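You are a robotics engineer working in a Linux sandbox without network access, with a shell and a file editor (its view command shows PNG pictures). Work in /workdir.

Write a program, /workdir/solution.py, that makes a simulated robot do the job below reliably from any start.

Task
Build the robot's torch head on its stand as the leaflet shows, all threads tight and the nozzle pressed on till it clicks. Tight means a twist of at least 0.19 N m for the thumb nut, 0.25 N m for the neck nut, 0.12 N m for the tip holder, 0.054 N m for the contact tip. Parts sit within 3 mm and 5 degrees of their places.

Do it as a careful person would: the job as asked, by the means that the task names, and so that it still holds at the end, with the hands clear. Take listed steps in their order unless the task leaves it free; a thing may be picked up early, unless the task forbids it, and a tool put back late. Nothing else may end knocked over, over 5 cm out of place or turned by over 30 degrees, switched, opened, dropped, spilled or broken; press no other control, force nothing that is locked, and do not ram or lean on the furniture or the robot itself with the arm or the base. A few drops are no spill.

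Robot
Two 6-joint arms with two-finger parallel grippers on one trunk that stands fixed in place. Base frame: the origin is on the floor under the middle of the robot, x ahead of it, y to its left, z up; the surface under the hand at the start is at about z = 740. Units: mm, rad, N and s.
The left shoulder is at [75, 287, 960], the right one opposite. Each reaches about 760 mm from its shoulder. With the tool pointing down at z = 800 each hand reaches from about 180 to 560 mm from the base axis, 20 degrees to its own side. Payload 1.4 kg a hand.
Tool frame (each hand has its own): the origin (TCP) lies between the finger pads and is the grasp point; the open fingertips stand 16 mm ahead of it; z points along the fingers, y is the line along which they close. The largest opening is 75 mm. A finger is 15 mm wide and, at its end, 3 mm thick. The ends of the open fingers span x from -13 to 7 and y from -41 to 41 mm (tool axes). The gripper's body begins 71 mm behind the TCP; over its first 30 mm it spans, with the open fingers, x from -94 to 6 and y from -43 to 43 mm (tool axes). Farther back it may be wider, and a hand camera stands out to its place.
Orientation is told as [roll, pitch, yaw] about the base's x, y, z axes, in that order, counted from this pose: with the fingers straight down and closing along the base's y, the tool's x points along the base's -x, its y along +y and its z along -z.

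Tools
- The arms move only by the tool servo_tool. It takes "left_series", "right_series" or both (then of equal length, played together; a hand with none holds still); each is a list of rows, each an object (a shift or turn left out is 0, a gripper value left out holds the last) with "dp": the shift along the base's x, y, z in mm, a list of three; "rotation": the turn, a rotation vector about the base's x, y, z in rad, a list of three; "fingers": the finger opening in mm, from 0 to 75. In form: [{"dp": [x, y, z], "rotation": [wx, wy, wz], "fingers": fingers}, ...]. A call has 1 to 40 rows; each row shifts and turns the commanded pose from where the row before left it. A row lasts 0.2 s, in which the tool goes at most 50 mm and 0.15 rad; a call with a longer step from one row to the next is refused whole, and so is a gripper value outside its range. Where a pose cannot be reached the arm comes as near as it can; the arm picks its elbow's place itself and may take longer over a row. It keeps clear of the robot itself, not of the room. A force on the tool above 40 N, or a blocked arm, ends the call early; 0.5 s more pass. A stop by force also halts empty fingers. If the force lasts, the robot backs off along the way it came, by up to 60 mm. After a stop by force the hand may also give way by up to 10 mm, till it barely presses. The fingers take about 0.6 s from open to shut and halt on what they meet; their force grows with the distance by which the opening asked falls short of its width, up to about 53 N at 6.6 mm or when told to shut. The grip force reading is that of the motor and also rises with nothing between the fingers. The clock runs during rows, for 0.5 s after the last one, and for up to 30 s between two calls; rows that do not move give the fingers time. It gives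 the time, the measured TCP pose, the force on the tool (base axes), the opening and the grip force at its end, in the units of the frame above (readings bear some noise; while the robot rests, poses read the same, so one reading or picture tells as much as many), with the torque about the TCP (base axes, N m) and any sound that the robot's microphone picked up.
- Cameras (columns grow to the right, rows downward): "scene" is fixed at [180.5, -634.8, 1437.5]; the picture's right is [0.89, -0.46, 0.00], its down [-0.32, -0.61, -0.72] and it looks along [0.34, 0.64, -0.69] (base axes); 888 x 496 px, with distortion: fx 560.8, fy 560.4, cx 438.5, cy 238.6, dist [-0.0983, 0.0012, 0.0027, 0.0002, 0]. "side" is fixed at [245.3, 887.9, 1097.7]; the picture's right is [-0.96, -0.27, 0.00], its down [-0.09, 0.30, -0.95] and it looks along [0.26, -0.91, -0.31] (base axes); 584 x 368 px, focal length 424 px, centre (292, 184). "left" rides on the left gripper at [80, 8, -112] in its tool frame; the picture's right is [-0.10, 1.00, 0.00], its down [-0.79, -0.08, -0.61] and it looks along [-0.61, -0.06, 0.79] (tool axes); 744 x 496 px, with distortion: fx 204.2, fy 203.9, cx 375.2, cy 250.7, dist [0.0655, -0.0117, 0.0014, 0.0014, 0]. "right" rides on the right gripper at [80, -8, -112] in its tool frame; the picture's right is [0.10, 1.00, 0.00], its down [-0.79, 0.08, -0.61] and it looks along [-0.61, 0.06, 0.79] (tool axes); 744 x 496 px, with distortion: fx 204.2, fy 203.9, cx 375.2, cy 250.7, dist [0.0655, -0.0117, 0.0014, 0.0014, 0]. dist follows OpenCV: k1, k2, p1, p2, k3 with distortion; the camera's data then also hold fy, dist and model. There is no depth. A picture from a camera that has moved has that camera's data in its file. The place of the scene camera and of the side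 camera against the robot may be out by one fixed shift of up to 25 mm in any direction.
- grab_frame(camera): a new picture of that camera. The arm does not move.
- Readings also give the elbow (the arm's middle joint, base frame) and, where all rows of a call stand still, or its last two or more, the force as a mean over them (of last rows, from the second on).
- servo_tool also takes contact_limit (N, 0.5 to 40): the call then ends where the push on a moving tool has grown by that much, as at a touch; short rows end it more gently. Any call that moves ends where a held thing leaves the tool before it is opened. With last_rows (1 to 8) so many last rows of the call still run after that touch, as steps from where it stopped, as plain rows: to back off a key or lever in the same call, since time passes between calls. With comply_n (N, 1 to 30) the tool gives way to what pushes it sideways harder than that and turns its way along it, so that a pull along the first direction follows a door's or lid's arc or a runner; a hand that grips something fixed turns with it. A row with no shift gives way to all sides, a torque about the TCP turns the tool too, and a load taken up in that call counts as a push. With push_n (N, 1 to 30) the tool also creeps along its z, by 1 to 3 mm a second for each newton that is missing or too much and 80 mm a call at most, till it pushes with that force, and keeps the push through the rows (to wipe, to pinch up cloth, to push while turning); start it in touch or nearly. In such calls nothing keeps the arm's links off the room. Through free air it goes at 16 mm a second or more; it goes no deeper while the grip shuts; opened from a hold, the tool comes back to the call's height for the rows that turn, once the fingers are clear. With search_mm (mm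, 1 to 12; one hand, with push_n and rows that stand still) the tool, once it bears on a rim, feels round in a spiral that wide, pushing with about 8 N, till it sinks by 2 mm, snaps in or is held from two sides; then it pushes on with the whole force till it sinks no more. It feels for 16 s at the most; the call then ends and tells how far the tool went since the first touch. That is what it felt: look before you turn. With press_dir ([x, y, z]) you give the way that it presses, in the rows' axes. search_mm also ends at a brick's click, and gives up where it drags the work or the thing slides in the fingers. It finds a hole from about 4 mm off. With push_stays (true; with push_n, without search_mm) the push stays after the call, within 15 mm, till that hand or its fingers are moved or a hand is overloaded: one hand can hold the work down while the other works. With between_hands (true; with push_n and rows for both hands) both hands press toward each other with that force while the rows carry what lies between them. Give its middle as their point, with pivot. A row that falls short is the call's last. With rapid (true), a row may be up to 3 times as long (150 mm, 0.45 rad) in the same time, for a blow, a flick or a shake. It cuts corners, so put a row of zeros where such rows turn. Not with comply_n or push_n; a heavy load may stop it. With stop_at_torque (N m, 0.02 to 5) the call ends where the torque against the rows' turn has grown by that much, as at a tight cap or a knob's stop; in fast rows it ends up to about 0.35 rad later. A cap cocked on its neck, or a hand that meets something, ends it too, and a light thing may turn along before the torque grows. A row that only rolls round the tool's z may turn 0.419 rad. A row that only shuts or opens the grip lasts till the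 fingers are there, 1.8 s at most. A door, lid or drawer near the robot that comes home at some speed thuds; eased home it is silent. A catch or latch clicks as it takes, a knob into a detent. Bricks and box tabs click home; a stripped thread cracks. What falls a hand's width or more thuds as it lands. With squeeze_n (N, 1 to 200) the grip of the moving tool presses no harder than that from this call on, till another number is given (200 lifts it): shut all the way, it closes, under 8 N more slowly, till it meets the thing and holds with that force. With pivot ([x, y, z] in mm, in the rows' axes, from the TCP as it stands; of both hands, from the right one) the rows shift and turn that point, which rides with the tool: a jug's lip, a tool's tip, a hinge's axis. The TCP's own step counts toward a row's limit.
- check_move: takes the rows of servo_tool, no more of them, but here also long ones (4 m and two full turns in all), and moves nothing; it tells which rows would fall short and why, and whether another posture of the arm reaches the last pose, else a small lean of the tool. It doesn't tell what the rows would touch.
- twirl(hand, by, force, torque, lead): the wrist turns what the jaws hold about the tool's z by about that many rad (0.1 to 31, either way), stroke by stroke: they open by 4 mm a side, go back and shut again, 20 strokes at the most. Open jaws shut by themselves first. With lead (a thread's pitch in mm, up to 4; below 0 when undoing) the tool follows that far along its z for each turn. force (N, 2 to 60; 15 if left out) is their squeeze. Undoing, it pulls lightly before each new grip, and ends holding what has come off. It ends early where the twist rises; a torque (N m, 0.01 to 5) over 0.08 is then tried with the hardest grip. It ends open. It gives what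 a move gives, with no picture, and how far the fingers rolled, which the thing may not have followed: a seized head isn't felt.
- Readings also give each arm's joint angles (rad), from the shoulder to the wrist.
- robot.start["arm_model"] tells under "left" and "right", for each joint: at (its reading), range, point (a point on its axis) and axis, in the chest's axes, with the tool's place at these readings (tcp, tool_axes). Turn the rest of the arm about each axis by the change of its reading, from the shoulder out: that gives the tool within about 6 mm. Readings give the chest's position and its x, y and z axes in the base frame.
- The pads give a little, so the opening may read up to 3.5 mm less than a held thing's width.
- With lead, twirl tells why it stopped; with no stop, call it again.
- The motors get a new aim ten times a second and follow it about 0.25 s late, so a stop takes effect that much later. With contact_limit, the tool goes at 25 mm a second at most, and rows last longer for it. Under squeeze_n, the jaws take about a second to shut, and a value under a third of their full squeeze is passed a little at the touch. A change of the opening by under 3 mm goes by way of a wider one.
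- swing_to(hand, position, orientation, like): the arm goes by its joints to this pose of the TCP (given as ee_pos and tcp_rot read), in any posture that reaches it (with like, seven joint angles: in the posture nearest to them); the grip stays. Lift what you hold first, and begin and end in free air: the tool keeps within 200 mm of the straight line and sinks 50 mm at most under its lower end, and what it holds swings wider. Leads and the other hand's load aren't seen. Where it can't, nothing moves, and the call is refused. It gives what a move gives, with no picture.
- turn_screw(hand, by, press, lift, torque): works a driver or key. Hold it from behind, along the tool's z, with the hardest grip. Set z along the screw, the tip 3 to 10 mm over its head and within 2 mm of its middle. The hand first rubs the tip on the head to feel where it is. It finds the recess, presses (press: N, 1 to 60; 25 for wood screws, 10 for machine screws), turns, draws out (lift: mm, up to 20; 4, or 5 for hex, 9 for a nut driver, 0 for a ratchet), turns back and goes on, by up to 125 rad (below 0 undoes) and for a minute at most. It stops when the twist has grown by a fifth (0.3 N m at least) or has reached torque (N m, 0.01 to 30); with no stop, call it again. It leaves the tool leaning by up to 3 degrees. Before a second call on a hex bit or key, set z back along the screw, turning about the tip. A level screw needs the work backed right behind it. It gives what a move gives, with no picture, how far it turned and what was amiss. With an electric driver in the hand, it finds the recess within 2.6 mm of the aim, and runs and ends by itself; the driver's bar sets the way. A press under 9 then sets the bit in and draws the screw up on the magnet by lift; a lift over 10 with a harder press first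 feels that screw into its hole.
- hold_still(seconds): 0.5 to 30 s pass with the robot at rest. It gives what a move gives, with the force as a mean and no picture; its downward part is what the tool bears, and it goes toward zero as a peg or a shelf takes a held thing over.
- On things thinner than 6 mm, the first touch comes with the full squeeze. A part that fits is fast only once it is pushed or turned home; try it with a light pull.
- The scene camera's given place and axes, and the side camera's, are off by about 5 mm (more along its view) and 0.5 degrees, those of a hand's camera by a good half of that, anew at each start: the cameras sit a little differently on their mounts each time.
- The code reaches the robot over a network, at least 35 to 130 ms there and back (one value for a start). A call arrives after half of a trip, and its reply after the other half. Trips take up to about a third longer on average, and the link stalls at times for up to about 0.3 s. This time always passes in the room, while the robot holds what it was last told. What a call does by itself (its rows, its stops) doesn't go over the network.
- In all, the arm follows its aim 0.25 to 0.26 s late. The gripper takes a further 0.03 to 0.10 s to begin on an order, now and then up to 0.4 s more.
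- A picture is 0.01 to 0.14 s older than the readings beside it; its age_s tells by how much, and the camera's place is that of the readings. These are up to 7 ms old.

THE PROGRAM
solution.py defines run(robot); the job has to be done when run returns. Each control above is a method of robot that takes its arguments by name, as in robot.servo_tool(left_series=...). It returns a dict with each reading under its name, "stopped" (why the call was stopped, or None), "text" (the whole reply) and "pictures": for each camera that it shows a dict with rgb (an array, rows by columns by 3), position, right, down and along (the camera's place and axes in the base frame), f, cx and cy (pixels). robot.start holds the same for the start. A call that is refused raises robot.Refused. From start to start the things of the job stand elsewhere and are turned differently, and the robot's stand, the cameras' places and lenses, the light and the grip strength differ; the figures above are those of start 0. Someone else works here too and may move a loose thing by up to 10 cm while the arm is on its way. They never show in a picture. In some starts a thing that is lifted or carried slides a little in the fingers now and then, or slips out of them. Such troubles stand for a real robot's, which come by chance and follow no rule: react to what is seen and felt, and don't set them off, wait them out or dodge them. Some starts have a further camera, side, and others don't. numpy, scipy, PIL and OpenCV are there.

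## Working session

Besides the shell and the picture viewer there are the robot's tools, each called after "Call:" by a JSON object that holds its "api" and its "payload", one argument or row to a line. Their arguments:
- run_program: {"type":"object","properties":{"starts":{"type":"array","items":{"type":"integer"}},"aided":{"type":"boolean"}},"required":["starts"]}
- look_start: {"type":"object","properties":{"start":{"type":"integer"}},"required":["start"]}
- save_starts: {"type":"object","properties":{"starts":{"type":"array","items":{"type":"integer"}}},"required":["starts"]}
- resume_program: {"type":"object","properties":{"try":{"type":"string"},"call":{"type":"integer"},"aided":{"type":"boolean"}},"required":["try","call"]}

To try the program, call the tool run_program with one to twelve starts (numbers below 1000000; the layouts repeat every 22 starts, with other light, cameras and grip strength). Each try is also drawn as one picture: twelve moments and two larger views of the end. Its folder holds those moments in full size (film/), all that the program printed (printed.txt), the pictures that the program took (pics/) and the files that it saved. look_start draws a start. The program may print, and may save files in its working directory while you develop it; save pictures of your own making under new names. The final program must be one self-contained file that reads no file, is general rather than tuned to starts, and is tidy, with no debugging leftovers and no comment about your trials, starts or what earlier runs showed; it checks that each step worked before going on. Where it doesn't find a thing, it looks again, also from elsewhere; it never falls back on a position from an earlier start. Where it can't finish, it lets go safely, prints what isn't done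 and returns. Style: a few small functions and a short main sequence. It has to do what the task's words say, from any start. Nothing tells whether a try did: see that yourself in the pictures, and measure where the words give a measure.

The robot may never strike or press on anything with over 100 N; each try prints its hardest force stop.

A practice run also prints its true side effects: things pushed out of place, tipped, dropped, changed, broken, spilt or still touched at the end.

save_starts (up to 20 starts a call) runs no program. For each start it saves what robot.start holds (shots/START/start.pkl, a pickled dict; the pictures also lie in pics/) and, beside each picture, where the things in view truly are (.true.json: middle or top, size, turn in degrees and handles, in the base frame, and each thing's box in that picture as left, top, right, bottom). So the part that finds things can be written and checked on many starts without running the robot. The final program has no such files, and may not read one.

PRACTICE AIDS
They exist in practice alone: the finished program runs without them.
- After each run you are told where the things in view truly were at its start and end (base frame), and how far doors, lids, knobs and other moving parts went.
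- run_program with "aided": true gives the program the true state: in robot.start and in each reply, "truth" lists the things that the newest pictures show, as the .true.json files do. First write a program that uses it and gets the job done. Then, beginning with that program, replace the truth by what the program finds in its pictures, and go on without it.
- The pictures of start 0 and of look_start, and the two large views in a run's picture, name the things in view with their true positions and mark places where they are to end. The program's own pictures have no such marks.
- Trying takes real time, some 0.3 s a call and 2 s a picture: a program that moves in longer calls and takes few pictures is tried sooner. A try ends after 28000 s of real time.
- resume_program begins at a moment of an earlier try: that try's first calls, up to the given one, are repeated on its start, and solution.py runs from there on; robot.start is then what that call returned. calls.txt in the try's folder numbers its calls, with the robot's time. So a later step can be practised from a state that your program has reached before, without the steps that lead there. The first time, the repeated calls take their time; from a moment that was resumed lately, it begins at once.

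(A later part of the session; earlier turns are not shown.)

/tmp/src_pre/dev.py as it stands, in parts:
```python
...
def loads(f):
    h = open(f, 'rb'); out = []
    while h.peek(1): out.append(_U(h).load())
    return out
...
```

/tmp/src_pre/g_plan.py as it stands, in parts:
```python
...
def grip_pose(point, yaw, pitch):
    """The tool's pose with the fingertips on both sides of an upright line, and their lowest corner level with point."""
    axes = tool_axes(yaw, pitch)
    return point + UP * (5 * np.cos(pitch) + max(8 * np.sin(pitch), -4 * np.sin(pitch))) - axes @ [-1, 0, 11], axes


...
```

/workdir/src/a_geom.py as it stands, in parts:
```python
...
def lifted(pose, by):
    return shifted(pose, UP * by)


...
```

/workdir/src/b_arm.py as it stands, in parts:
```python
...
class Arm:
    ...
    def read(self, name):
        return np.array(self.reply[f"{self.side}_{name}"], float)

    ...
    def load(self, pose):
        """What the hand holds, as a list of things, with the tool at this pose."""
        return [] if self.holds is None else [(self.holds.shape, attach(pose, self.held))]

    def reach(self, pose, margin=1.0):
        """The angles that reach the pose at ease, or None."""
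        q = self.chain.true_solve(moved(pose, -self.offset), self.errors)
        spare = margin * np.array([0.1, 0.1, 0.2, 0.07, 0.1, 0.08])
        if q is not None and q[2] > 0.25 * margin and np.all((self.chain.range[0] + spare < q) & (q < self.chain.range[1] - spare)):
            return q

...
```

View /workdir/runs/050_start104/film.png

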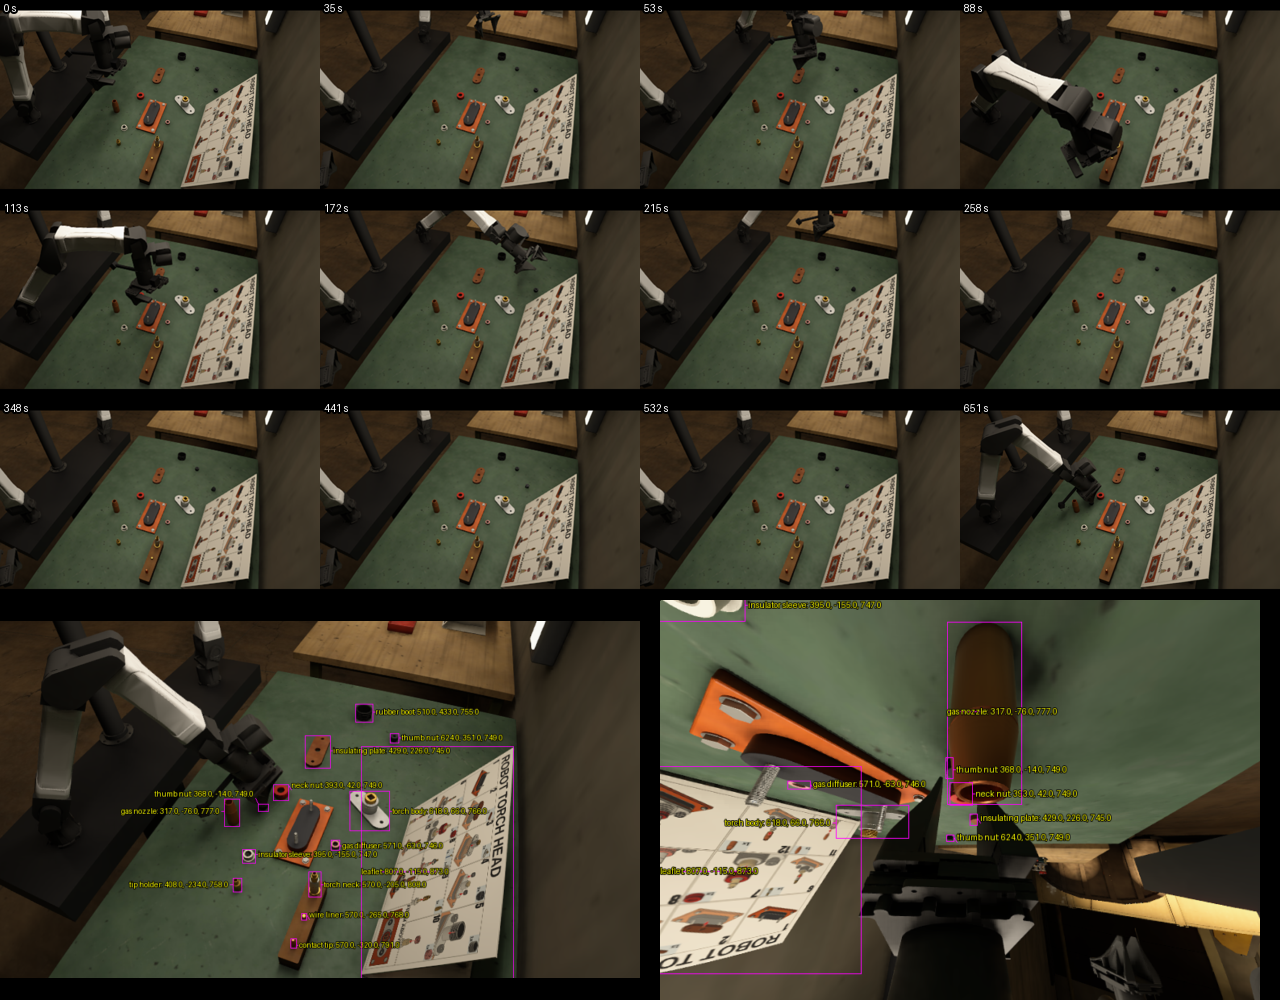

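```bash
cd /workdir && cat > t54.py <<'EOF'
exec(open('off.py').read())
C=load('runs/050_start104/st_0.pkl')['cell']; a=C.arms[0]
S=loads('runs/050_start104/shots.pkl')
print('max q3 in shots',np.round(sorted([s[1].q[3] for s in S])[-6:],2))
for yaw in np.arange(-1.8,0.5,0.3):
    t=grip_pose(np.r_[320,90,746.],yaw,-0.73)
    print(round(yaw,1),[None if (q:=a.reach(lifted(t,z),0)) is None else q[2:5] for z in (25,4)])
for r in (200,230,260,290):
    print(r,[None if (q:=a.reach(grip_pose(np.r_[60+r,300,746.+z],0,p),0)) is None else q[3].round(2) for p in (-0.7,-0.6,-0.5) for z in (25,0)])
m=0
for f in glob.glob('runs/046_start10[0357]/shots.pkl'):
    m=max(m,*[s[1].q[3] for s in loads(f)])
print(m)
EOF
python3 t54.py
```

```text
max q3 in shots [1.7  1.72 1.73 1.73 1.74 1.76]
-1.8 [array([1.12, 1.61, 0.48]), array([1.11, 1.57, 0.48])]
-1.5 [None, None]
-1.2 [None, None]
-0.9 [None, None]
-0.6 [None, None]
-0.3 [None, None]
0.0 [None, None]
0.3 [array([ 0.98,  1.74, -0.45]), array([ 0.96,  1.7 , -0.45])]
200 [np.float64(1.53), np.float64(1.47), np.float64(1.43), np.float64(1.36), np.float64(1.33), np.float64(1.25)]
230 [np.float64(1.63), np.float64(1.57), np.float64(1.52), np.float64(1.46), np.float64(1.41), np.float64(1.34)]
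260 [np.float64(1.74), np.float64(1.69), np.float64(1.61), np.float64(1.56), np.float64(1.49), np.float64(1.43)]
290 [None, None, np.float64(1.73), np.float64(1.67), np.float64(1.59), np.float64(1.53)]
1.7591639470810678
```

```bash
cd /workdir && ls && wc -l src/* && cat mk.sh
```

```text
M_005_start0.pkl
M_005_start2.pkl
T_005_start0.pkl
T_005_start2.pkl
X_005_start0.pkl
__pycache__
ba.py
cal.py
dims.py
dry.py
ed.py
exp.py
exp2.py
exp_drag.py
exp_guard.py
exp_survey.py
fitk.py
kin.py
lab.py
lg.sh
lib0.py
mask_left.png
mask_right.png
mk.sh
mkstate.py
o1.txt
o2.txt
off.py
pics
plot.py
prof.py
rect.py
runs
sfm.py
shots
show.py
solution.py
src
src_old1
src_old2
src_old3
start0
t1.py
t10.py
t11.py
t12.py
t13.py
t2.py
t20.py
t21.py
t22.py
t23.py
t24.py
t25.py
t3.py
t30.py
t31.py
t32.py
t33.py
t34.py
t35.py
t36.py
t37.py
t38.py
t39.py
t4.py
t40.py
t41.py
t42.py
t5.py
t50.py
t51.py
t52.py
t53.py
t54.py
t6.py
t7.py
t8.py
t9.py
top.txt
v
vis.py
  145 src/a_geom.py
  200 src/b_arm.py
  158 src/c_bench.py
  179 src/d_shape.py
   35 src/dev.py
  108 src/e_parts.py
  100 src/f_find.py
  116 src/g_plan.py
  182 src/h_cell.py
  444 src/i_handle.py
  148 src/j_main.py
 1815 total
#!/bin/bash
cd /workdir; cat src/[a-y]_*.py src/dev.py lab.py ${1:-exp.py} > solution.py; python3 -m py_compile solution.py
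```

```bash
cd /workdir && cat src/a_geom.py src/b_arm.py
```

```text
"""Builds the robot torch head on its stand, in the order of the leaflet.

Lengths are mm and angles rad. A pose is a pair (position, rotation matrix) in the bench's frame.
"""
import functools
import itertools
import operator
from dataclasses import dataclass

import cv2
import numpy as np
from scipy import ndimage
from scipy.spatial import ConvexHull
from scipy.spatial.distance import cdist
from scipy.spatial.transform import Rotation

TABLE = 740.0
UP = np.array([0.0, 0.0, 1.0])
DOWN = np.diag([-1.0, 1.0, -1.0])
HOME = np.zeros(3), np.eye(3)
norm, first = np.linalg.norm, operator.itemgetter(0)


class Trouble(Exception):
    """A step that did not work out."""


# ---------------------------------------------------------------- geometry

def turn(vector):
    return cv2.Rodrigues(np.asarray(vector, float))[0]


def turn_between(a, b):
    """The rotation vector that takes the axes a to the axes b."""
    m = b @ a.T
    sine = np.array([m[2, 1] - m[1, 2], m[0, 2] - m[2, 0], m[1, 0] - m[0, 1]]) / 2
    size = np.sqrt(sine @ sine) + 1e-12
    return sine * (np.arctan2(size, (m.trace() - 1) / 2) / size)


def tool_axes(yaw, pitch):
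    """Fingers that close along a level line and lean from straight down toward the heading yaw."""
    return turn([0, 0, yaw]) @ turn([0, -pitch, 0]) @ DOWN


def gap(a, b):
    """The shift and the turn from pose a to pose b, as six numbers."""
    return np.r_[b[0] - a[0], turn_between(a[1], b[1])]


def moved(pose, step):
    return pose[0] + step[:3], turn(step[3:]) @ pose[1]


def shifted(pose, shift):
    return pose[0] + shift, pose[1]


def lifted(pose, by):
    return shifted(pose, UP * by)


def attach(pose, inner):
    return pose[0] + pose[1] @ inner[0], pose[1] @ inner[1]


def local(pose, points):
    """The x, the y and the z of points in the pose's own axes."""
    at, axes = (part.astype(points.dtype) for part in pose)
    return (axes.T @ points.reshape(-1, 3).T - (at @ axes)[:, None]).reshape(3, *points.shape[:-1])


def inverse(pose):
    return -pose[1].T @ pose[0], pose[1].T


def line(a, b, mm, rad):
    """Poses from a (left out) to b, at most so far apart."""
    step = gap(a, b)
    n = int(max(norm(step[:3]) / mm, norm(step[3:]) / rad)) + 1
    return [moved(a, step * (i + 1) / n) for i in range(n)]


def tilted(pose):
    return pose[1][2, 2] < 0.95


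def wrapped(angle, period=2 * np.pi):
    return (angle + period / 2) % period - period / 2


def derivative(function, x, step=1e-4):
    """The value of a function of a vector, and its Jacobian."""
    value = function(x)
    return value, np.stack([(function(x + step * e) - value) / step for e in np.eye(len(x))], -1)


# ---------------------------------------------------------------- pictures

class View:
    """A picture with the pose of its camera."""

    def __init__(self, picture):
        self.raw, self.gain = np.asarray(picture["rgb"], np.uint8), np.ones(3, np.float32)
        axes = np.array([picture["right"], picture["down"], picture["along"]], float).T
        self.pose = np.array(picture["position"], float), Rotation.from_matrix(axes).as_matrix()
        self.focal = float(picture["f"]), float(picture.get("fy", picture["f"]))
        self.centre = float(picture["cx"]), float(picture["cy"])
        self.dist = [float(term) for term in picture.get("dist", [0] * 5)]
        self.hands = []

    @property
    def rgb(self):
        return self.raw * self.gain

    def project(self, points):
        x, y, depth = local(self.pose, points)
        x, y = (side / np.maximum(depth, 1) for side in (x, y))
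        r2 = x * x + y * y
        k1, k2, p1, p2, _ = self.dist
        gain = 1 + r2 * (k1 + r2 * k2) + 2 * (p1 * y + p2 * x)
        column = np.where((r2 < 4.2) & (depth > 1), (x * gain + p2 * r2) * self.focal[0] + self.centre[0], -1e4)
        return np.stack([column, (y * gain + p1 * r2) * self.focal[1] + self.centre[1]], -1)

    def sight(self, points):
        """Directions to points in the camera's axes, at unit depth."""
        q = (points - self.pose[0]) @ self.pose[1]
        return q / q[..., 2:]


def sample(image, pixels, outside=0):
    """The image's values at pixels of any shape."""
    flat = pixels.reshape(-1, 2).astype(np.float32)
    padded = np.vstack([flat, np.zeros((1024 - len(flat) % 1024, 2), np.float32)]).reshape(-1, 1024, 2)
    values = cv2.remap(image, padded, None, cv2.INTER_LINEAR, borderValue=(outside,) * 4)
    return values.reshape(-1, *image.shape[2:])[:len(flat)].reshape(pixels.shape[:-1] + image.shape[2:])


def blur(image, sigma):
    return cv2.GaussianBlur(image, (0, 0), sigma)


def disc(radius):
    return cv2.getStructuringElement(cv2.MORPH_ELLIPSE, (2 * radius + 1,) * 2)


# ---------------------------------------------------------------- the arms

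# An arm's errors: joint zeros, camera shift and turn, base shift and tilt, sag of joints 2 to 5 per N m.
USUAL_ERRORS = np.radians(np.r_[0, 0.7, [0] * 14, -0.9, 0.015, 0.01, 0.56, 0.76])
ERROR_SPREAD = np.r_[0.03, 0.012, 0.015, 0.05, 0.025, 0.04, [2.8] * 3, [0.004] * 3, [2.5] * 3, 0.004, 0.008,
                     0.0003, 0.0007, 0.002, 0.003]
SHOULDER, WRIST = np.array([20, 0, 40.9]), np.array([-44, 0, -166.3])
LINKS = np.array([264.0, 252.24, 74.0])
LINK_WEIGHTS = np.array([14.4, 9.6, 4.6, 3.9, 6.9])
STICKING = np.radians([0.03, 0.15, 0.03, 0.42, 0.35, 0.5])
WRIST_PACE = 0.065      # per row; a faster wrist trails behind the other joints
FULL_OPEN = 75.0


class Chain:
    """An arm's kinematics, as its motors read them and as they truly are.

    Its angles are the bearing, the three bends in the arm's plane, the wrist's swing out of it, and the roll.
    """

    def __init__(self, model, chest):
        joints = [0, 1, 3, 4, 5, 6]
        self.base = np.array(model["point"][0]) + chest
        q = self.solve((np.array(model["tcp"]) + chest, np.transpose(model["tool_axes"])))
        signs = np.sign(np.sum(np.array(model["axis"])[joints] * self.forward(q)[2], axis=1))
        self.range = np.sort((np.array(model["range"]).T - model["at"])[:, joints] * signs + q, axis=0)

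    def forward(self, q):
        """The tool's pose; the places of shoulder, elbow, forearm's end and wrist; the joints' axes."""
        slopes, swung = np.cumsum(q[1:4]), turn(UP * q[0])
        places = self.base + np.cumsum([SHOULDER, *(LINKS * [np.sin(slopes), 0 * slopes, np.cos(slopes)]).T], 0) @ swung.T
        bent = swung @ turn([0, slopes[2] - np.pi, 0])
        axes = bent @ turn([q[4], 0, 0]) @ turn(UP * q[5]) @ DOWN
        return (places[3] - axes @ WRIST, axes), places, np.array([UP, *[swung[:, 1]] * 3, bent[:, 0], -axes[:, 2]])

    def solve(self, pose):
        """The angles that reach the pose, or None."""
        wrist = pose[0] + pose[1] @ WRIST - self.base
        bearing = np.arctan2(wrist[1], wrist[0])
        m = turn(-UP * bearing) @ pose[1] @ DOWN
        slope = np.arctan2(m[0, 2], m[2, 2]) + np.pi
        out = np.hypot(*wrist[:2]) - SHOULDER[0] - LINKS[2] * np.sin(slope)
        up = wrist[2] - SHOULDER[2] - LINKS[2] * np.cos(slope)
        cosine = (out ** 2 + up ** 2 - LINKS[:2] @ LINKS[:2]) / (2 * LINKS[0] * LINKS[1])
        if abs(cosine) > 1.0005:
            return None
        elbow = np.arccos(np.clip(cosine, -1, 1))
        lean = np.arctan2(out, up) - np.arctan2(LINKS[1] * np.sin(elbow), LINKS[0] + LINKS[1] * np.cos(elbow))
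        return np.array([bearing, lean, elbow, slope - lean - elbow, -np.arcsin(m[1, 2]), np.arctan2(m[1, 0], m[1, 1])])

    def bending(self, q, errors):
        """By how much the joints truly stand off their readings."""
        tool, places, axes = self.forward(q)
        masses = np.vstack([(places[:3] + places[1:]) / 2, tool[0] + [[-44, 0, -130], [-40, 0, -90]] @ tool[1].T])
        levers = np.array([LINK_WEIGHTS[i:] @ (masses[i:] - places[i]) for i in range(4)]) / 1000
        return errors[:6] + np.r_[0, errors[17:] * (levers[:, 0] * axes[1:5, 1] - levers[:, 1] * axes[1:5, 0]), 0]

    def true_pose(self, q, errors):
        return displaced(self.forward(q + self.bending(q, errors))[0], np.r_[errors[12:17], 0], self.base)

    def true_solve(self, pose, errors):
        q = self.solve(displaced(shifted(pose, -errors[12:15]), np.r_[0, 0, 0, -errors[15:17], 0], self.base))
        return None if q is None else q - self.bending(q - errors[:6], errors)


class Arm:
    """One arm, told and asked in true poses."""

    def __init__(self, robot, side):
        self.robot, self.side, self.sign = robot, side, 1 if side == "left" else -1
        self.chain = Chain(robot.start["arm_model"][side], np.array(robot.start["chest position"]))
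        self.errors, self.offset, self.clicks = USUAL_ERRORS, np.zeros(6), 0
        self.mount = self.holds = self.held = None
        self.note(robot.start)
        self.command = self.read_pose

    def note(self, reply):
        self.reply = reply
        self.read_pose = self.read("ee_pos"), Rotation.from_euler("xyz", self.read("tcp_rot")).as_matrix() @ DOWN
        self.q = self.chain.solve(self.read_pose)

    def read(self, name):
        return np.array(self.reply[f"{self.side}_{name}"], float)

    @property
    def pose(self):
        return self.pose_at(self.q)

    @property
    def opening(self):
        return float(self.read("opening"))

    def pose_at(self, q):
        return moved(self.chain.true_pose(q, self.errors), self.offset)

    @property
    def foot(self):
        """Where the foot of the held part is."""
        return attach(self.pose, self.held)[0]

    def bearing(self, point):
        return np.arctan2(point[1] - self.chain.base[1], point[0] - self.chain.base[0])

    def outward(self, point):
        return turn(UP * self.bearing(point))[:, 0]

    def load(self, pose):
        """What the hand holds, as a list of things, with the tool at this pose."""
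        return [] if self.holds is None else [(self.holds.shape, attach(pose, self.held))]

    def reach(self, pose, margin=1.0):
        """The angles that reach the pose at ease, or None."""
        q = self.chain.true_solve(moved(pose, -self.offset), self.errors)
        spare = margin * np.array([0.1, 0.1, 0.2, 0.07, 0.1, 0.08])
        if q is not None and q[2] > 0.25 * margin and np.all((self.chain.range[0] + spare < q) & (q < self.chain.range[1] - spare)):
            return q

    def camera_pose(self, tool, errors):
        return attach(tool, (self.mount[0] + errors[6:9], turn(errors[9:12]) @ self.mount[1]))

    def trust(self, view):
        """Takes the view's pose as the truth about the hand."""
        tool = attach(view.pose, inverse(self.camera_pose(HOME, self.errors)))
        self.offset = gap(self.chain.true_pose(self.q, self.errors), tool)

    def send(self, aims, wait=0, fingers=None, **options):
        """Leads the command through these joint angles, then rests for some rows; tells why it stopped, if it did."""
        rows, command = [], self.command
        for q in aims:
            for pose in line(command, self.chain.forward(q)[0], 45, 0.14):
                step = gap(command, pose)
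                rows.append({"dp": step[:3].round(1).tolist(), "rotation": step[3:].round(3).tolist()})
                command = moved(command, np.r_[rows[-1]["dp"], rows[-1]["rotation"]])
        rows += [{"dp": [0, 0, 0]} for _ in range(wait)]
        if fingers is not None:
            rows[0]["fingers"] = float(fingers)
        for done in range(0, len(rows), 40):
            self.note(self.robot.servo_tool(**{f"{self.side}_series": rows[done:done + 40]}, **options))
            text = self.reply["text"]
            stopped = self.reply["stopped"] or "out of reach" in text and "out of reach"
            self.clicks += any(row.startswith("heard") and ("snap" in row or "click" in row) for row in text.split("\n"))
            self.command = self.read_pose if stopped else command
            if self.holds and (self.opening < self.holds.width - 4 or "left the tool" in text):
                lost, self.holds = self.holds, None
                raise Trouble(f"the {lost.name} has left the fingers")
            if stopped:
                return stopped

    def grip(self, opening, squeeze=200):
        self.send([], 1, fingers=min(opening, FULL_OPEN), squeeze_n=squeeze)

    def follow(self, poses, wait=3, **options):
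        """Goes through true poses, ahead of each joint by what its friction holds back."""
        aims, q = [], self.q
        for pose in poses:
            last, q = q, self.reach(pose, 0)
            if q is None:
                raise Trouble(f"the {self.side} arm does not reach {pose[0].round()}")
            rows = int(abs(q[3] - last[3]) / WRIST_PACE) + 1
            aims += list(np.linspace(last, q, rows + 1)[1:] + STICKING * np.clip((q - last) / 0.002, -1, 1))
        return self.send(aims, wait, **options)

    def go(self, pose, mm=12, rad=0.1, **options):
        return self.follow(line(self.pose, pose, mm, rad), **options)

    def nudge(self, shift, drop):
        """Goes on downward, and shifts the tool a little by the two joints that stick least."""
        slope = derivative(lambda q: self.chain.forward(q)[0][0], self.q)[1]
        bend = np.linalg.solve(slope[:2, [0, 2]], shift)
        q = self.chain.solve(lifted(self.command, -drop - slope[2, 2] * bend[1]))
        if q is None:
            raise Trouble(f"the {self.side} arm is at the end of its reach")
        q[[0, 2]] += bend
        return self.send([q], 1)

    def relax(self):
        """Stops pressing on what the hand has met."""
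        self.send([self.q], 2)

    def settle(self, goal, within=1.0, tries=3):
        """Brings the free hand to the pose, and learns from each miss where its command stands."""
        for attempt in range(tries):
            miss = gap(self.pose, goal)
            if norm(miss[:3]) < within and norm(miss[3:]) < 0.025:
                return
            if attempt and norm(miss[:3]) < 25:
                self.command = moved(self.command, -0.4 * miss)
            self.go(goal)

    def look(self):
        """A picture from the hand, placed by the kinematics."""
        view = View(self.robot.grab_frame(camera=self.side)["pictures"][self.side])
        if self.mount is None:
            self.mount = attach(inverse(self.read_pose), view.pose)
        view.arm, view.q = self, self.chain.solve(attach(view.pose, inverse(self.mount)))
        view.pose = self.camera_pose(self.pose_at(view.q), self.errors)
        balance(view)
        return view
```

```bash
cd /workdir && cat src/c_bench.py src/d_shape.py
```

```text
# ---------------------------------------------------------------- the bench as a measuring surface

BENCH_COLOUR = np.array([80.0, 96.0, 72.0])
CELL = 1.25
GRID = np.stack([*np.meshgrid(np.arange(170, 900, CELL), np.arange(-720, 820, CELL), indexing="ij")], -1)
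GRID = np.concatenate([GRID, np.full_like(GRID[..., :1], TABLE)], -1).astype(np.float32)


def greenness(rgb):
    logs = np.log(rgb + 4)
    return logs[..., 1] - (logs[..., 0] + logs[..., 2]) / 2


def balance(view):
    """Scales the picture's colours so that the bench has its usual one, and marks the bench's pixels."""
    soft = blur(view.rgb, 1.0)
    green = (greenness(soft) > 0.12) & (soft[..., 1] > 25) & (soft[..., 1] > soft[..., 0])
    if green.sum() > 2000:
        view.gain = (BENCH_COLOUR / np.median(soft[green][::7], axis=0)).astype(np.float32)
    soft = blur(view.rgb, 0.6)
    view.bench = np.uint8((greenness(soft) > 0.115) & (soft[..., 1] > 1.07 * soft[..., 0]) & (soft[..., 1] > 14))


def texture(view):
    """The bench's grain as seen from straight above: grid window, grain and its weight."""
    height = view.pose[0][2] - TABLE
    reach = min(2.8 * height + 30, 680)
    low = np.maximum((view.pose[0][:2] - reach - GRID[0, 0, :2]) / CELL, 0).astype(int)
    high = np.maximum((view.pose[0][:2] + reach - GRID[0, 0, :2]) / CELL, low + 16).astype(int)
    window = np.s_[low[0]:high[0], low[1]:high[1]]
    coarse = GRID[window][::8, ::8]
    shown = np.argwhere((sample(view.bench, view.project(coarse)) > 0) & (norm(coarse - view.pose[0], axis=-1) < reach))
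    if len(shown):
        low, high = low + 8 * shown.min(0), low + 8 * shown.max(0) + 16
        window = np.s_[low[0]:high[0], low[1]:high[1]]
    pixels, distance = view.project(GRID[window]), np.sqrt((local(view.pose, GRID[window]) ** 2).sum(0))
    clear = cv2.erode(view.bench, disc(3)).astype(np.float32)
    seen = ((sample(clear, pixels) > 0.99) & (distance < reach)).astype(np.float32)
    light = sample(np.log(view.raw @ view.gain + 10), pixels) * seen
    fine, coarse = (blur(light, s) / (blur(seen, s) + 1e-4) for s in (0.8, 5))
    weight = seen * blur(seen, 3) ** 2 * np.minimum(1, 5e4 * height / distance ** 3 * 1.5)
    return window, (fine - coarse) * seen, weight.astype(np.float32)


def specks(view):
    """Features of the grain: where they seem to lie, their lines of sight, and their descriptors."""
    window, grain, weight = texture(view)
    image = np.clip(128 + 1100 * grain, 0, 255).astype(np.uint8)
    keys, codes = cv2.SIFT_create(1200, contrastThreshold=0.02).detectAndCompute(
        image, cv2.erode((weight > 0).astype(np.uint8), disc(3)))
    points = np.tile(GRID[window][0, 0].astype(float), (len(keys), 1))
    points[:, :2] += CELL * (np.reshape([key.pt[::-1] for key in keys], (-1, 2)) - 0.25)
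    return points, view.sight(points), codes


def common_specks(a, b):
    """The lines of sight, in each of two pictures, to the features that both show."""
    pairs = np.zeros((0, 2), int)
    if min(len(a[0]), len(b[0])) > 20:
        near = (cdist(a[0], b[0]) < 110).astype(np.uint8)
        best = [m[0] for m in cv2.BFMatcher().knnMatch(a[2], b[2], 2, mask=near)
                if len(m) == 2 and m[0].distance < 0.78 * m[1].distance]
        if len(best) >= 14:
            pairs = np.array([(m.queryIdx, m.trainIdx) for m in best])
            good = cv2.findHomography(a[0][pairs[:, 0], :2], b[0][pairs[:, 1], :2], cv2.RANSAC, 1.5)[1].ravel() > 0
            pairs = pairs[good & (good.sum() >= 14)]
    pairs = pairs[::len(pairs) // 80 + 1]
    return a[1][pairs[:, 0]], b[1][pairs[:, 1]]


def disagreement(poses, sights):
    """How far, in pixels, two cameras disagree about points on the bench."""
    rays = [sight @ axes.T for (_, axes), sight in zip(poses, sights)]
    points = sum(at + ray * (TABLE - at[2]) / ray[:, 2:] for (at, _), ray in zip(poses, rays)) / 2
    seen = [(points - at) @ axes for at, axes in poses]
    return 204 * np.hstack([(q / q[:, 2:] - sight)[:, :2] for q, sight in zip(seen, sights)])


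def calibrate(arms, views):
    """Finds the true pose of each view and the errors of each arm from the grain that the views share."""
    features = [specks(view) for view in views]
    ties = [(i, j, common_specks(features[i], features[j])) for i in range(len(views)) for j in range(i)]
    ties = [tie for tie in ties if len(tie[2][0])]
    count, size = 6 * len(views), len(ERROR_SPREAD)
    play = np.array([0.5, 0.5, 0.4, 0.0015, 0.0015, 0.002])
    for tolerance in (40, 20, 8, 3, 1.5, 0.8, 0.6, 0.6):
        normal, pull = np.zeros((count + 2 * size,) * 2), np.zeros(count + 2 * size)

        def add(index, miss, slope):
            normal[np.ix_(index, index)] += slope.T @ slope
            pull[index] -= slope.T @ miss

        for i, j, sights in ties:
            miss, slope = derivative(lambda x: disagreement(
                [moved(views[i].pose, x[:6]), moved(views[j].pose, x[6:])], sights), np.zeros(12), 1e-6)
            weight = 2 / np.hypot(1, norm(miss, axis=1, keepdims=True) / tolerance)
            add(np.r_[6 * i:6 * i + 6, 6 * j:6 * j + 6], (miss * weight).ravel(),
                (slope * weight[..., None]).reshape(-1, 12))
        for k, arm in enumerate(arms):
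            index = count + k * size + np.arange(size)
            add(index, (arm.errors - USUAL_ERRORS) / ERROR_SPREAD, np.diag(1 / ERROR_SPREAD))
            for i, view in enumerate(views):
                if view.arm is arm:
                    miss, slope = derivative(lambda e: gap(view.pose, arm.camera_pose(
                        arm.chain.true_pose(view.q, e), e)) / play, arm.errors, 1e-6)
                    add(np.r_[6 * i:6 * i + 6, index], miss, np.hstack([-np.diag(1 / play), slope]))
        step = np.linalg.solve(normal, pull)
        for view, change in zip(views, step[:count].reshape(-1, 6)):
            view.pose = moved(view.pose, change)
        for arm, change in zip(arms, step[count:].reshape(2, -1)):
            arm.errors = arm.errors + change
    tied = {i for tie in ties for i in tie[:2]}
    return [view for i, view in enumerate(views) if i in tied]


class Bench:
    """A map of the bench's grain, by which a picture tells exactly where its camera was."""

    def __init__(self, views):
        self.total, self.weight = (np.zeros(GRID.shape[:2], np.float32) for _ in range(2))
        for view in views:
            self.add(view)

    def add(self, view):
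        window, grain, weight = texture(view)
        self.total[window] += grain * weight
        self.weight[window] += weight

    def place(self, view):
        """Corrects the view's pose; tells how well the grain then agrees (0 to 1)."""
        window, grain, weight = texture(view)
        known = self.total[window] / (self.weight[window] + 0.02)
        weight = weight * self.weight[window] / (self.weight[window] + 0.1)
        cells = np.argwhere(weight > 0.03)
        if len(cells) < 1500:
            return 0.0
        cells = cells[::len(cells) // 40000 + 1]
        guess, origin = view.pose, GRID[window][0, 0, :2]
        sights, weight = view.sight(GRID[window][tuple(cells.T)]), weight[tuple(cells.T)]
        stiffness = np.diag(1 / np.array([1.5, 1.5, 0.8, 0.004, 0.004, 0.004]) ** 2)
        for sigma in (2.5, 2.5, 1.2, 1.2, 0.5, 0.5, 0.5):
            seen, model = blur(grain, sigma)[tuple(cells.T)], blur(known, sigma)
            rays = sights @ view.pose[1].T
            rays *= (TABLE - view.pose[0][2]) / rays[:, 2:]
            value, gx, gy = sample(np.dstack([model, *np.gradient(model, CELL)]),
                                   ((view.pose[0][:2] + rays[:, :2] - origin) / CELL)[:, ::-1]).T
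            along = np.c_[gx, gy, -(gx * rays[:, 0] + gy * rays[:, 1]) / rays[:, 2]]
            slope, miss = np.hstack([along, np.cross(rays, along)]), seen - value
            noise = 1.5 * np.median(np.abs(miss)) + 1e-6
            trust = weight / (1 + (miss / (3 * noise)) ** 2) / (12 * noise ** 2)
            view.pose = moved(view.pose, np.linalg.solve(
                (slope.T * trust) @ slope + stiffness, slope.T @ (trust * miss) - stiffness @ gap(guess, view.pose)))
        agreement = (trust * seen) @ value / np.sqrt((trust @ seen ** 2) * (trust @ value ** 2) + 1e-12)
        if agreement < 0.3:
            view.pose = guess
        return agreement


# ---------------------------------------------------------------- shapes, and fitting them to pictures

class Solid:
    """An upright solid: a profile of (radius, height) swept round a rectangle of half sizes core."""

    def __init__(self, profile, core=(0, 0), at=(0, 0), bore=0.0):
        self.radii, self.heights = np.array(profile, float).T
        self.core, self.at, self.bore = np.array(core, float), np.array(at, float), bore
        self.extent = norm(self.core + np.abs(self.at)) + self.radii.max(), self.heights[-1]
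        rims = [*profile, (bore, self.heights[-1])] if bore else profile
        self.rims = np.vstack([self.rim(*rim) for rim in rims])

    def rim(self, radius, height):
        """Points and tangents round the solid."""
        angles = (np.arange(80) + 0.5) * np.pi / 40
        ring = np.c_[np.cos(angles), np.sin(angles)]
        loop = radius * ring + self.core * np.sign(ring) + self.at
        loop = np.vstack([loop, loop[:1]])
        length = np.r_[0, np.cumsum(norm(np.diff(loop, axis=0), axis=1))]
        along = np.arange(0.3, length[-1] - 0.3, max(1.2, length[-1] / 150))
        here, ahead = (np.c_[np.interp(s, length, loop[:, 0]), np.interp(s, length, loop[:, 1]), 0 * s + height]
                       for s in (along, along + 0.1))
        return np.hstack([here, (ahead - here) * 10])

    def edges(self, eye):
        """The rims and the sides' outlines from an eye."""
        z = np.arange(self.heights[0] + 0.9, self.heights[-1] - 0.5, 1.2)
        radius = np.interp(z, self.heights, self.radii)
        slope = np.clip((np.interp(z + 0.01, self.heights, self.radii) - radius) / 0.01, -1, 1)
        found = [self.rims]
        for corner in np.unique(self.core * [[1, 1], [1, -1], [-1, 1], [-1, -1]] + 0.0, axis=0) + self.at:
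            away = eye[:2] - corner
            cosine = (radius + slope * (eye[2] - z)) / norm(away)
            for side in (1, -1):
                angle = np.arctan2(away[1], away[0]) + side * np.arccos(np.clip(cosine, -1, 1))
                ring = np.c_[np.cos(angle), np.sin(angle)]
                edge = np.c_[corner + radius[:, None] * ring, z, slope[:, None] * ring, 0 * z + 1]
                found.append(edge[np.abs(cosine) < 1])
        return np.vstack(found)

    def distance(self, x, y, z):
        """Roughly how far points lie outside the solid (below zero within it)."""
        if self.at.any() or self.core.any():
            x, y = (np.maximum(np.abs(side - at) - core, 0) for side, at, core in zip((x, y), self.at, self.core))
        radius = self.radii[0] if self.radii[0] == self.radii[-1] else np.interp(z, self.heights, self.radii)
        side, end = np.sqrt(x * x + y * y) - radius, np.maximum(self.heights[0] - z, z - self.heights[-1])
        return np.where((side > 0) & (end > 0), np.sqrt(side * side + end * end), np.maximum(side, end))


class Wedge:
    """The convex solid round some upright rectangles, each given as (z, x from, x to, y from, y to)."""

    def __init__(self, *levels):
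        corners = np.array([(x, y, z) for z, *sides in levels for x in sides[:2] for y in sides[2:]])
        self.planes = np.unique(ConvexHull(corners).equations.round(6), axis=0)
        self.extent = norm(corners[:, :2], axis=1).max(), corners[:, 2].max()

    def distance(self, x, y, z):
        return functools.reduce(np.maximum, (a * x + b * y + c * z + d for a, b, c, d in self.planes.tolist()))


@functools.lru_cache
def hand_shape(opening):
    fingers = [Wedge((17, -6, 7, side * opening / 2, side * (opening / 2 + 4)),
                     (-72, -72, 7, side * opening / 2, side * (opening / 2 + 38))) for side in (1, -1)]
    return [*fingers, Wedge((-68, -95, 7, -46, 46), (-105, -95, 7, -46, 46)), tube(30, -260, -100, at=(-44, 0))]


def distance_to(shape, pose, points):
    own = local(pose, points)
    return functools.reduce(np.minimum, (solid.distance(*own) for solid in shape))


def standing(x, y, z, yaw=0.0):
    return np.array([x, y, z], float), turn([0, 0, yaw])


def heading(pose):
    return np.arctan2(pose[1][1, 0] - pose[1][0, 1], pose[1][0, 0] + pose[1][1, 1])


def visible_edges(things, view, others=(), within=None):
    """Points on the things' edges that the view shows, and the normals of these edges in the picture.

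    A thing is a pair (shape, pose); others only hide, and within is a ball (middle, radius) to keep to.
    """
    edges = np.vstack([solid.edges((view.pose[0] - at) @ axes).reshape(-1, 2, 3) @ axes.T + [at, 0 * at]
                       for shape, (at, axes) in things for solid in shape])
    if within is not None:
        edges = edges[norm(edges[:, 0] - within[0], axis=1) < within[1]]
    pixels = view.project(edges[:, 0])
    along = view.project(edges[:, 0] + 0.1 * edges[:, 1]) - pixels
    seen = np.all((pixels > 4) & (pixels < np.subtract(view.raw.shape[1::-1], 5)), axis=1) & (norm(along, axis=1) > 1e-3)
    points, along = edges[seen, 0], along[seen]
    rays = view.pose[0] - points
    steps = np.minimum(np.r_[0, np.geomspace(0.8, 200, 36)] / norm(rays, axis=1, keepdims=True), 0.8)
    rays = points[:, None] + steps[..., None] * rays[:, None]
    for thing in [*things, *others, *view.hands]:
        if distance_to(*thing, rays[::15, ::2]).min(initial=99) < 15:
            seen = distance_to(*thing, rays).min(1) > -0.3
            points, along, rays = points[seen], along[seen], rays[seen]
    return points, along[:, ::-1] * [1, -1] / norm(along, axis=1, keepdims=True)


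@functools.lru_cache(maxsize=5)
def slopes(view):
    """The products of the picture's slopes along columns and rows, with hue counting more than brightness."""
    tone = cv2.transform(blur(np.sqrt(view.rgb + 2), 0.7), 2.5 * np.eye(3) - 0.5)
    gx, gy = (cv2.Sobel(tone, -1, *way, ksize=1, scale=0.5) for way in ((1, 0), (0, 1)))
    return cv2.merge([cv2.transform(product, np.ones((1, 3))) for product in (gx * gx, 2 * gx * gy, gy * gy)])


def contrast(view, pixels, normals):
    """How sharply the colour changes at these pixels along these normals."""
    xx, xy, yy = np.moveaxis(sample(slopes(view), pixels), -1, 0)
    nx, ny = normals[..., 0], normals[..., 1]
    return np.sqrt(np.maximum(xx * nx * nx + xy * nx * ny + yy * ny * ny, 0))


def displaced(pose, step, about):
    """The pose after a step that turns about another point."""
    axes = turn(step[3:])
    return about + step[:3] + axes @ (pose[0] - about), axes @ pose[1]


def edge_scores(things, views, steps, **seeing):
    """For each small step of the things, the share of their edges that the views bear out."""
    total, count = np.zeros(len(steps)), 0
    for view in views:
        points, normals = visible_edges(things, view, **seeing)
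        points, normals = points[::len(points) // 250 + 1], normals[::len(points) // 250 + 1]
        ways = np.r_[np.eye(3)[:, None] + 0 * points, np.cross(np.eye(3)[:, None], points - things[0][1][0])]
        tried = points + np.tensordot(steps, ways, 1)
        strength = contrast(view, view.project(tried.astype(np.float32)), normals.astype(np.float32))
        total, count = total + (strength / (strength + 0.8)).sum(1), count + len(points)
    return total / max(count, 1)


def fit(things, views, spread, **seeing):
    """The step, about the first thing's origin, after which the things' edges match the views best, and its score.

    The columns of spread are the steps (shift and turn) by which the things are likely to be off.
    """
    ways, origin = spread.shape[1], things[0][1][0]
    tries = np.random.default_rng(0).normal(size=(min(5 ** (ways + 1), 1500), ways))
    scores = edge_scores(things, views, tries @ spread.T, **seeing)
    x = tries[np.argmax(scores - 0.004 * (tries ** 2).sum(1))]
    offsets = np.arange(-3.5, 3.6, 0.25)
    for width in (1.2, 0.8, 0.6):
        now = [(shape, displaced(pose, spread @ x, origin)) for shape, pose in things]
        rows, strengths = [], []
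        for view in views:
            points, normals = visible_edges(now, view, **seeing)
            pixels, slope = derivative(lambda d: view.project(
                points + spread[:3] @ d + np.cross(spread[3:] @ d, points - now[0][1][0])), np.zeros(ways))
            rows.append(np.einsum("ni,nij->nj", normals, slope))
            strengths.append(contrast(view, pixels[:, None] + offsets[:, None] * normals[:, None], normals[:, None]))
        rows, strengths, step = np.vstack(rows), np.vstack(strengths) ** 2, np.zeros(ways)
        for _ in range(12):
            weights = strengths * np.exp(-0.5 * ((offsets - (rows @ step)[:, None]) / width) ** 2)
            total = weights.sum(1) + 1e-9
            trust = total / (total + 2.5 * width) / 1.5
            pull = rows.T @ (trust * (weights @ offsets) / total) - x
            step = np.linalg.solve((rows.T * trust) @ rows + np.eye(ways), pull)
        x = x + step
    now = [(shape, displaced(pose, spread @ x, origin)) for shape, pose in things]
    return spread @ x, edge_scores(now, views, np.zeros((1, 6)), **seeing)[0]


def fitted(shape, pose, views, spread, **seeing):
    step, score = fit([(shape, pose)], views, spread, **seeing)
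    return moved(pose, step), score


def leeway(*sizes):
    """A spread for fit: so far along x, y, z and about them."""
    return np.diag(np.r_[sizes, [0] * (6 - len(sizes))])[:, np.flatnonzero(sizes)]
```

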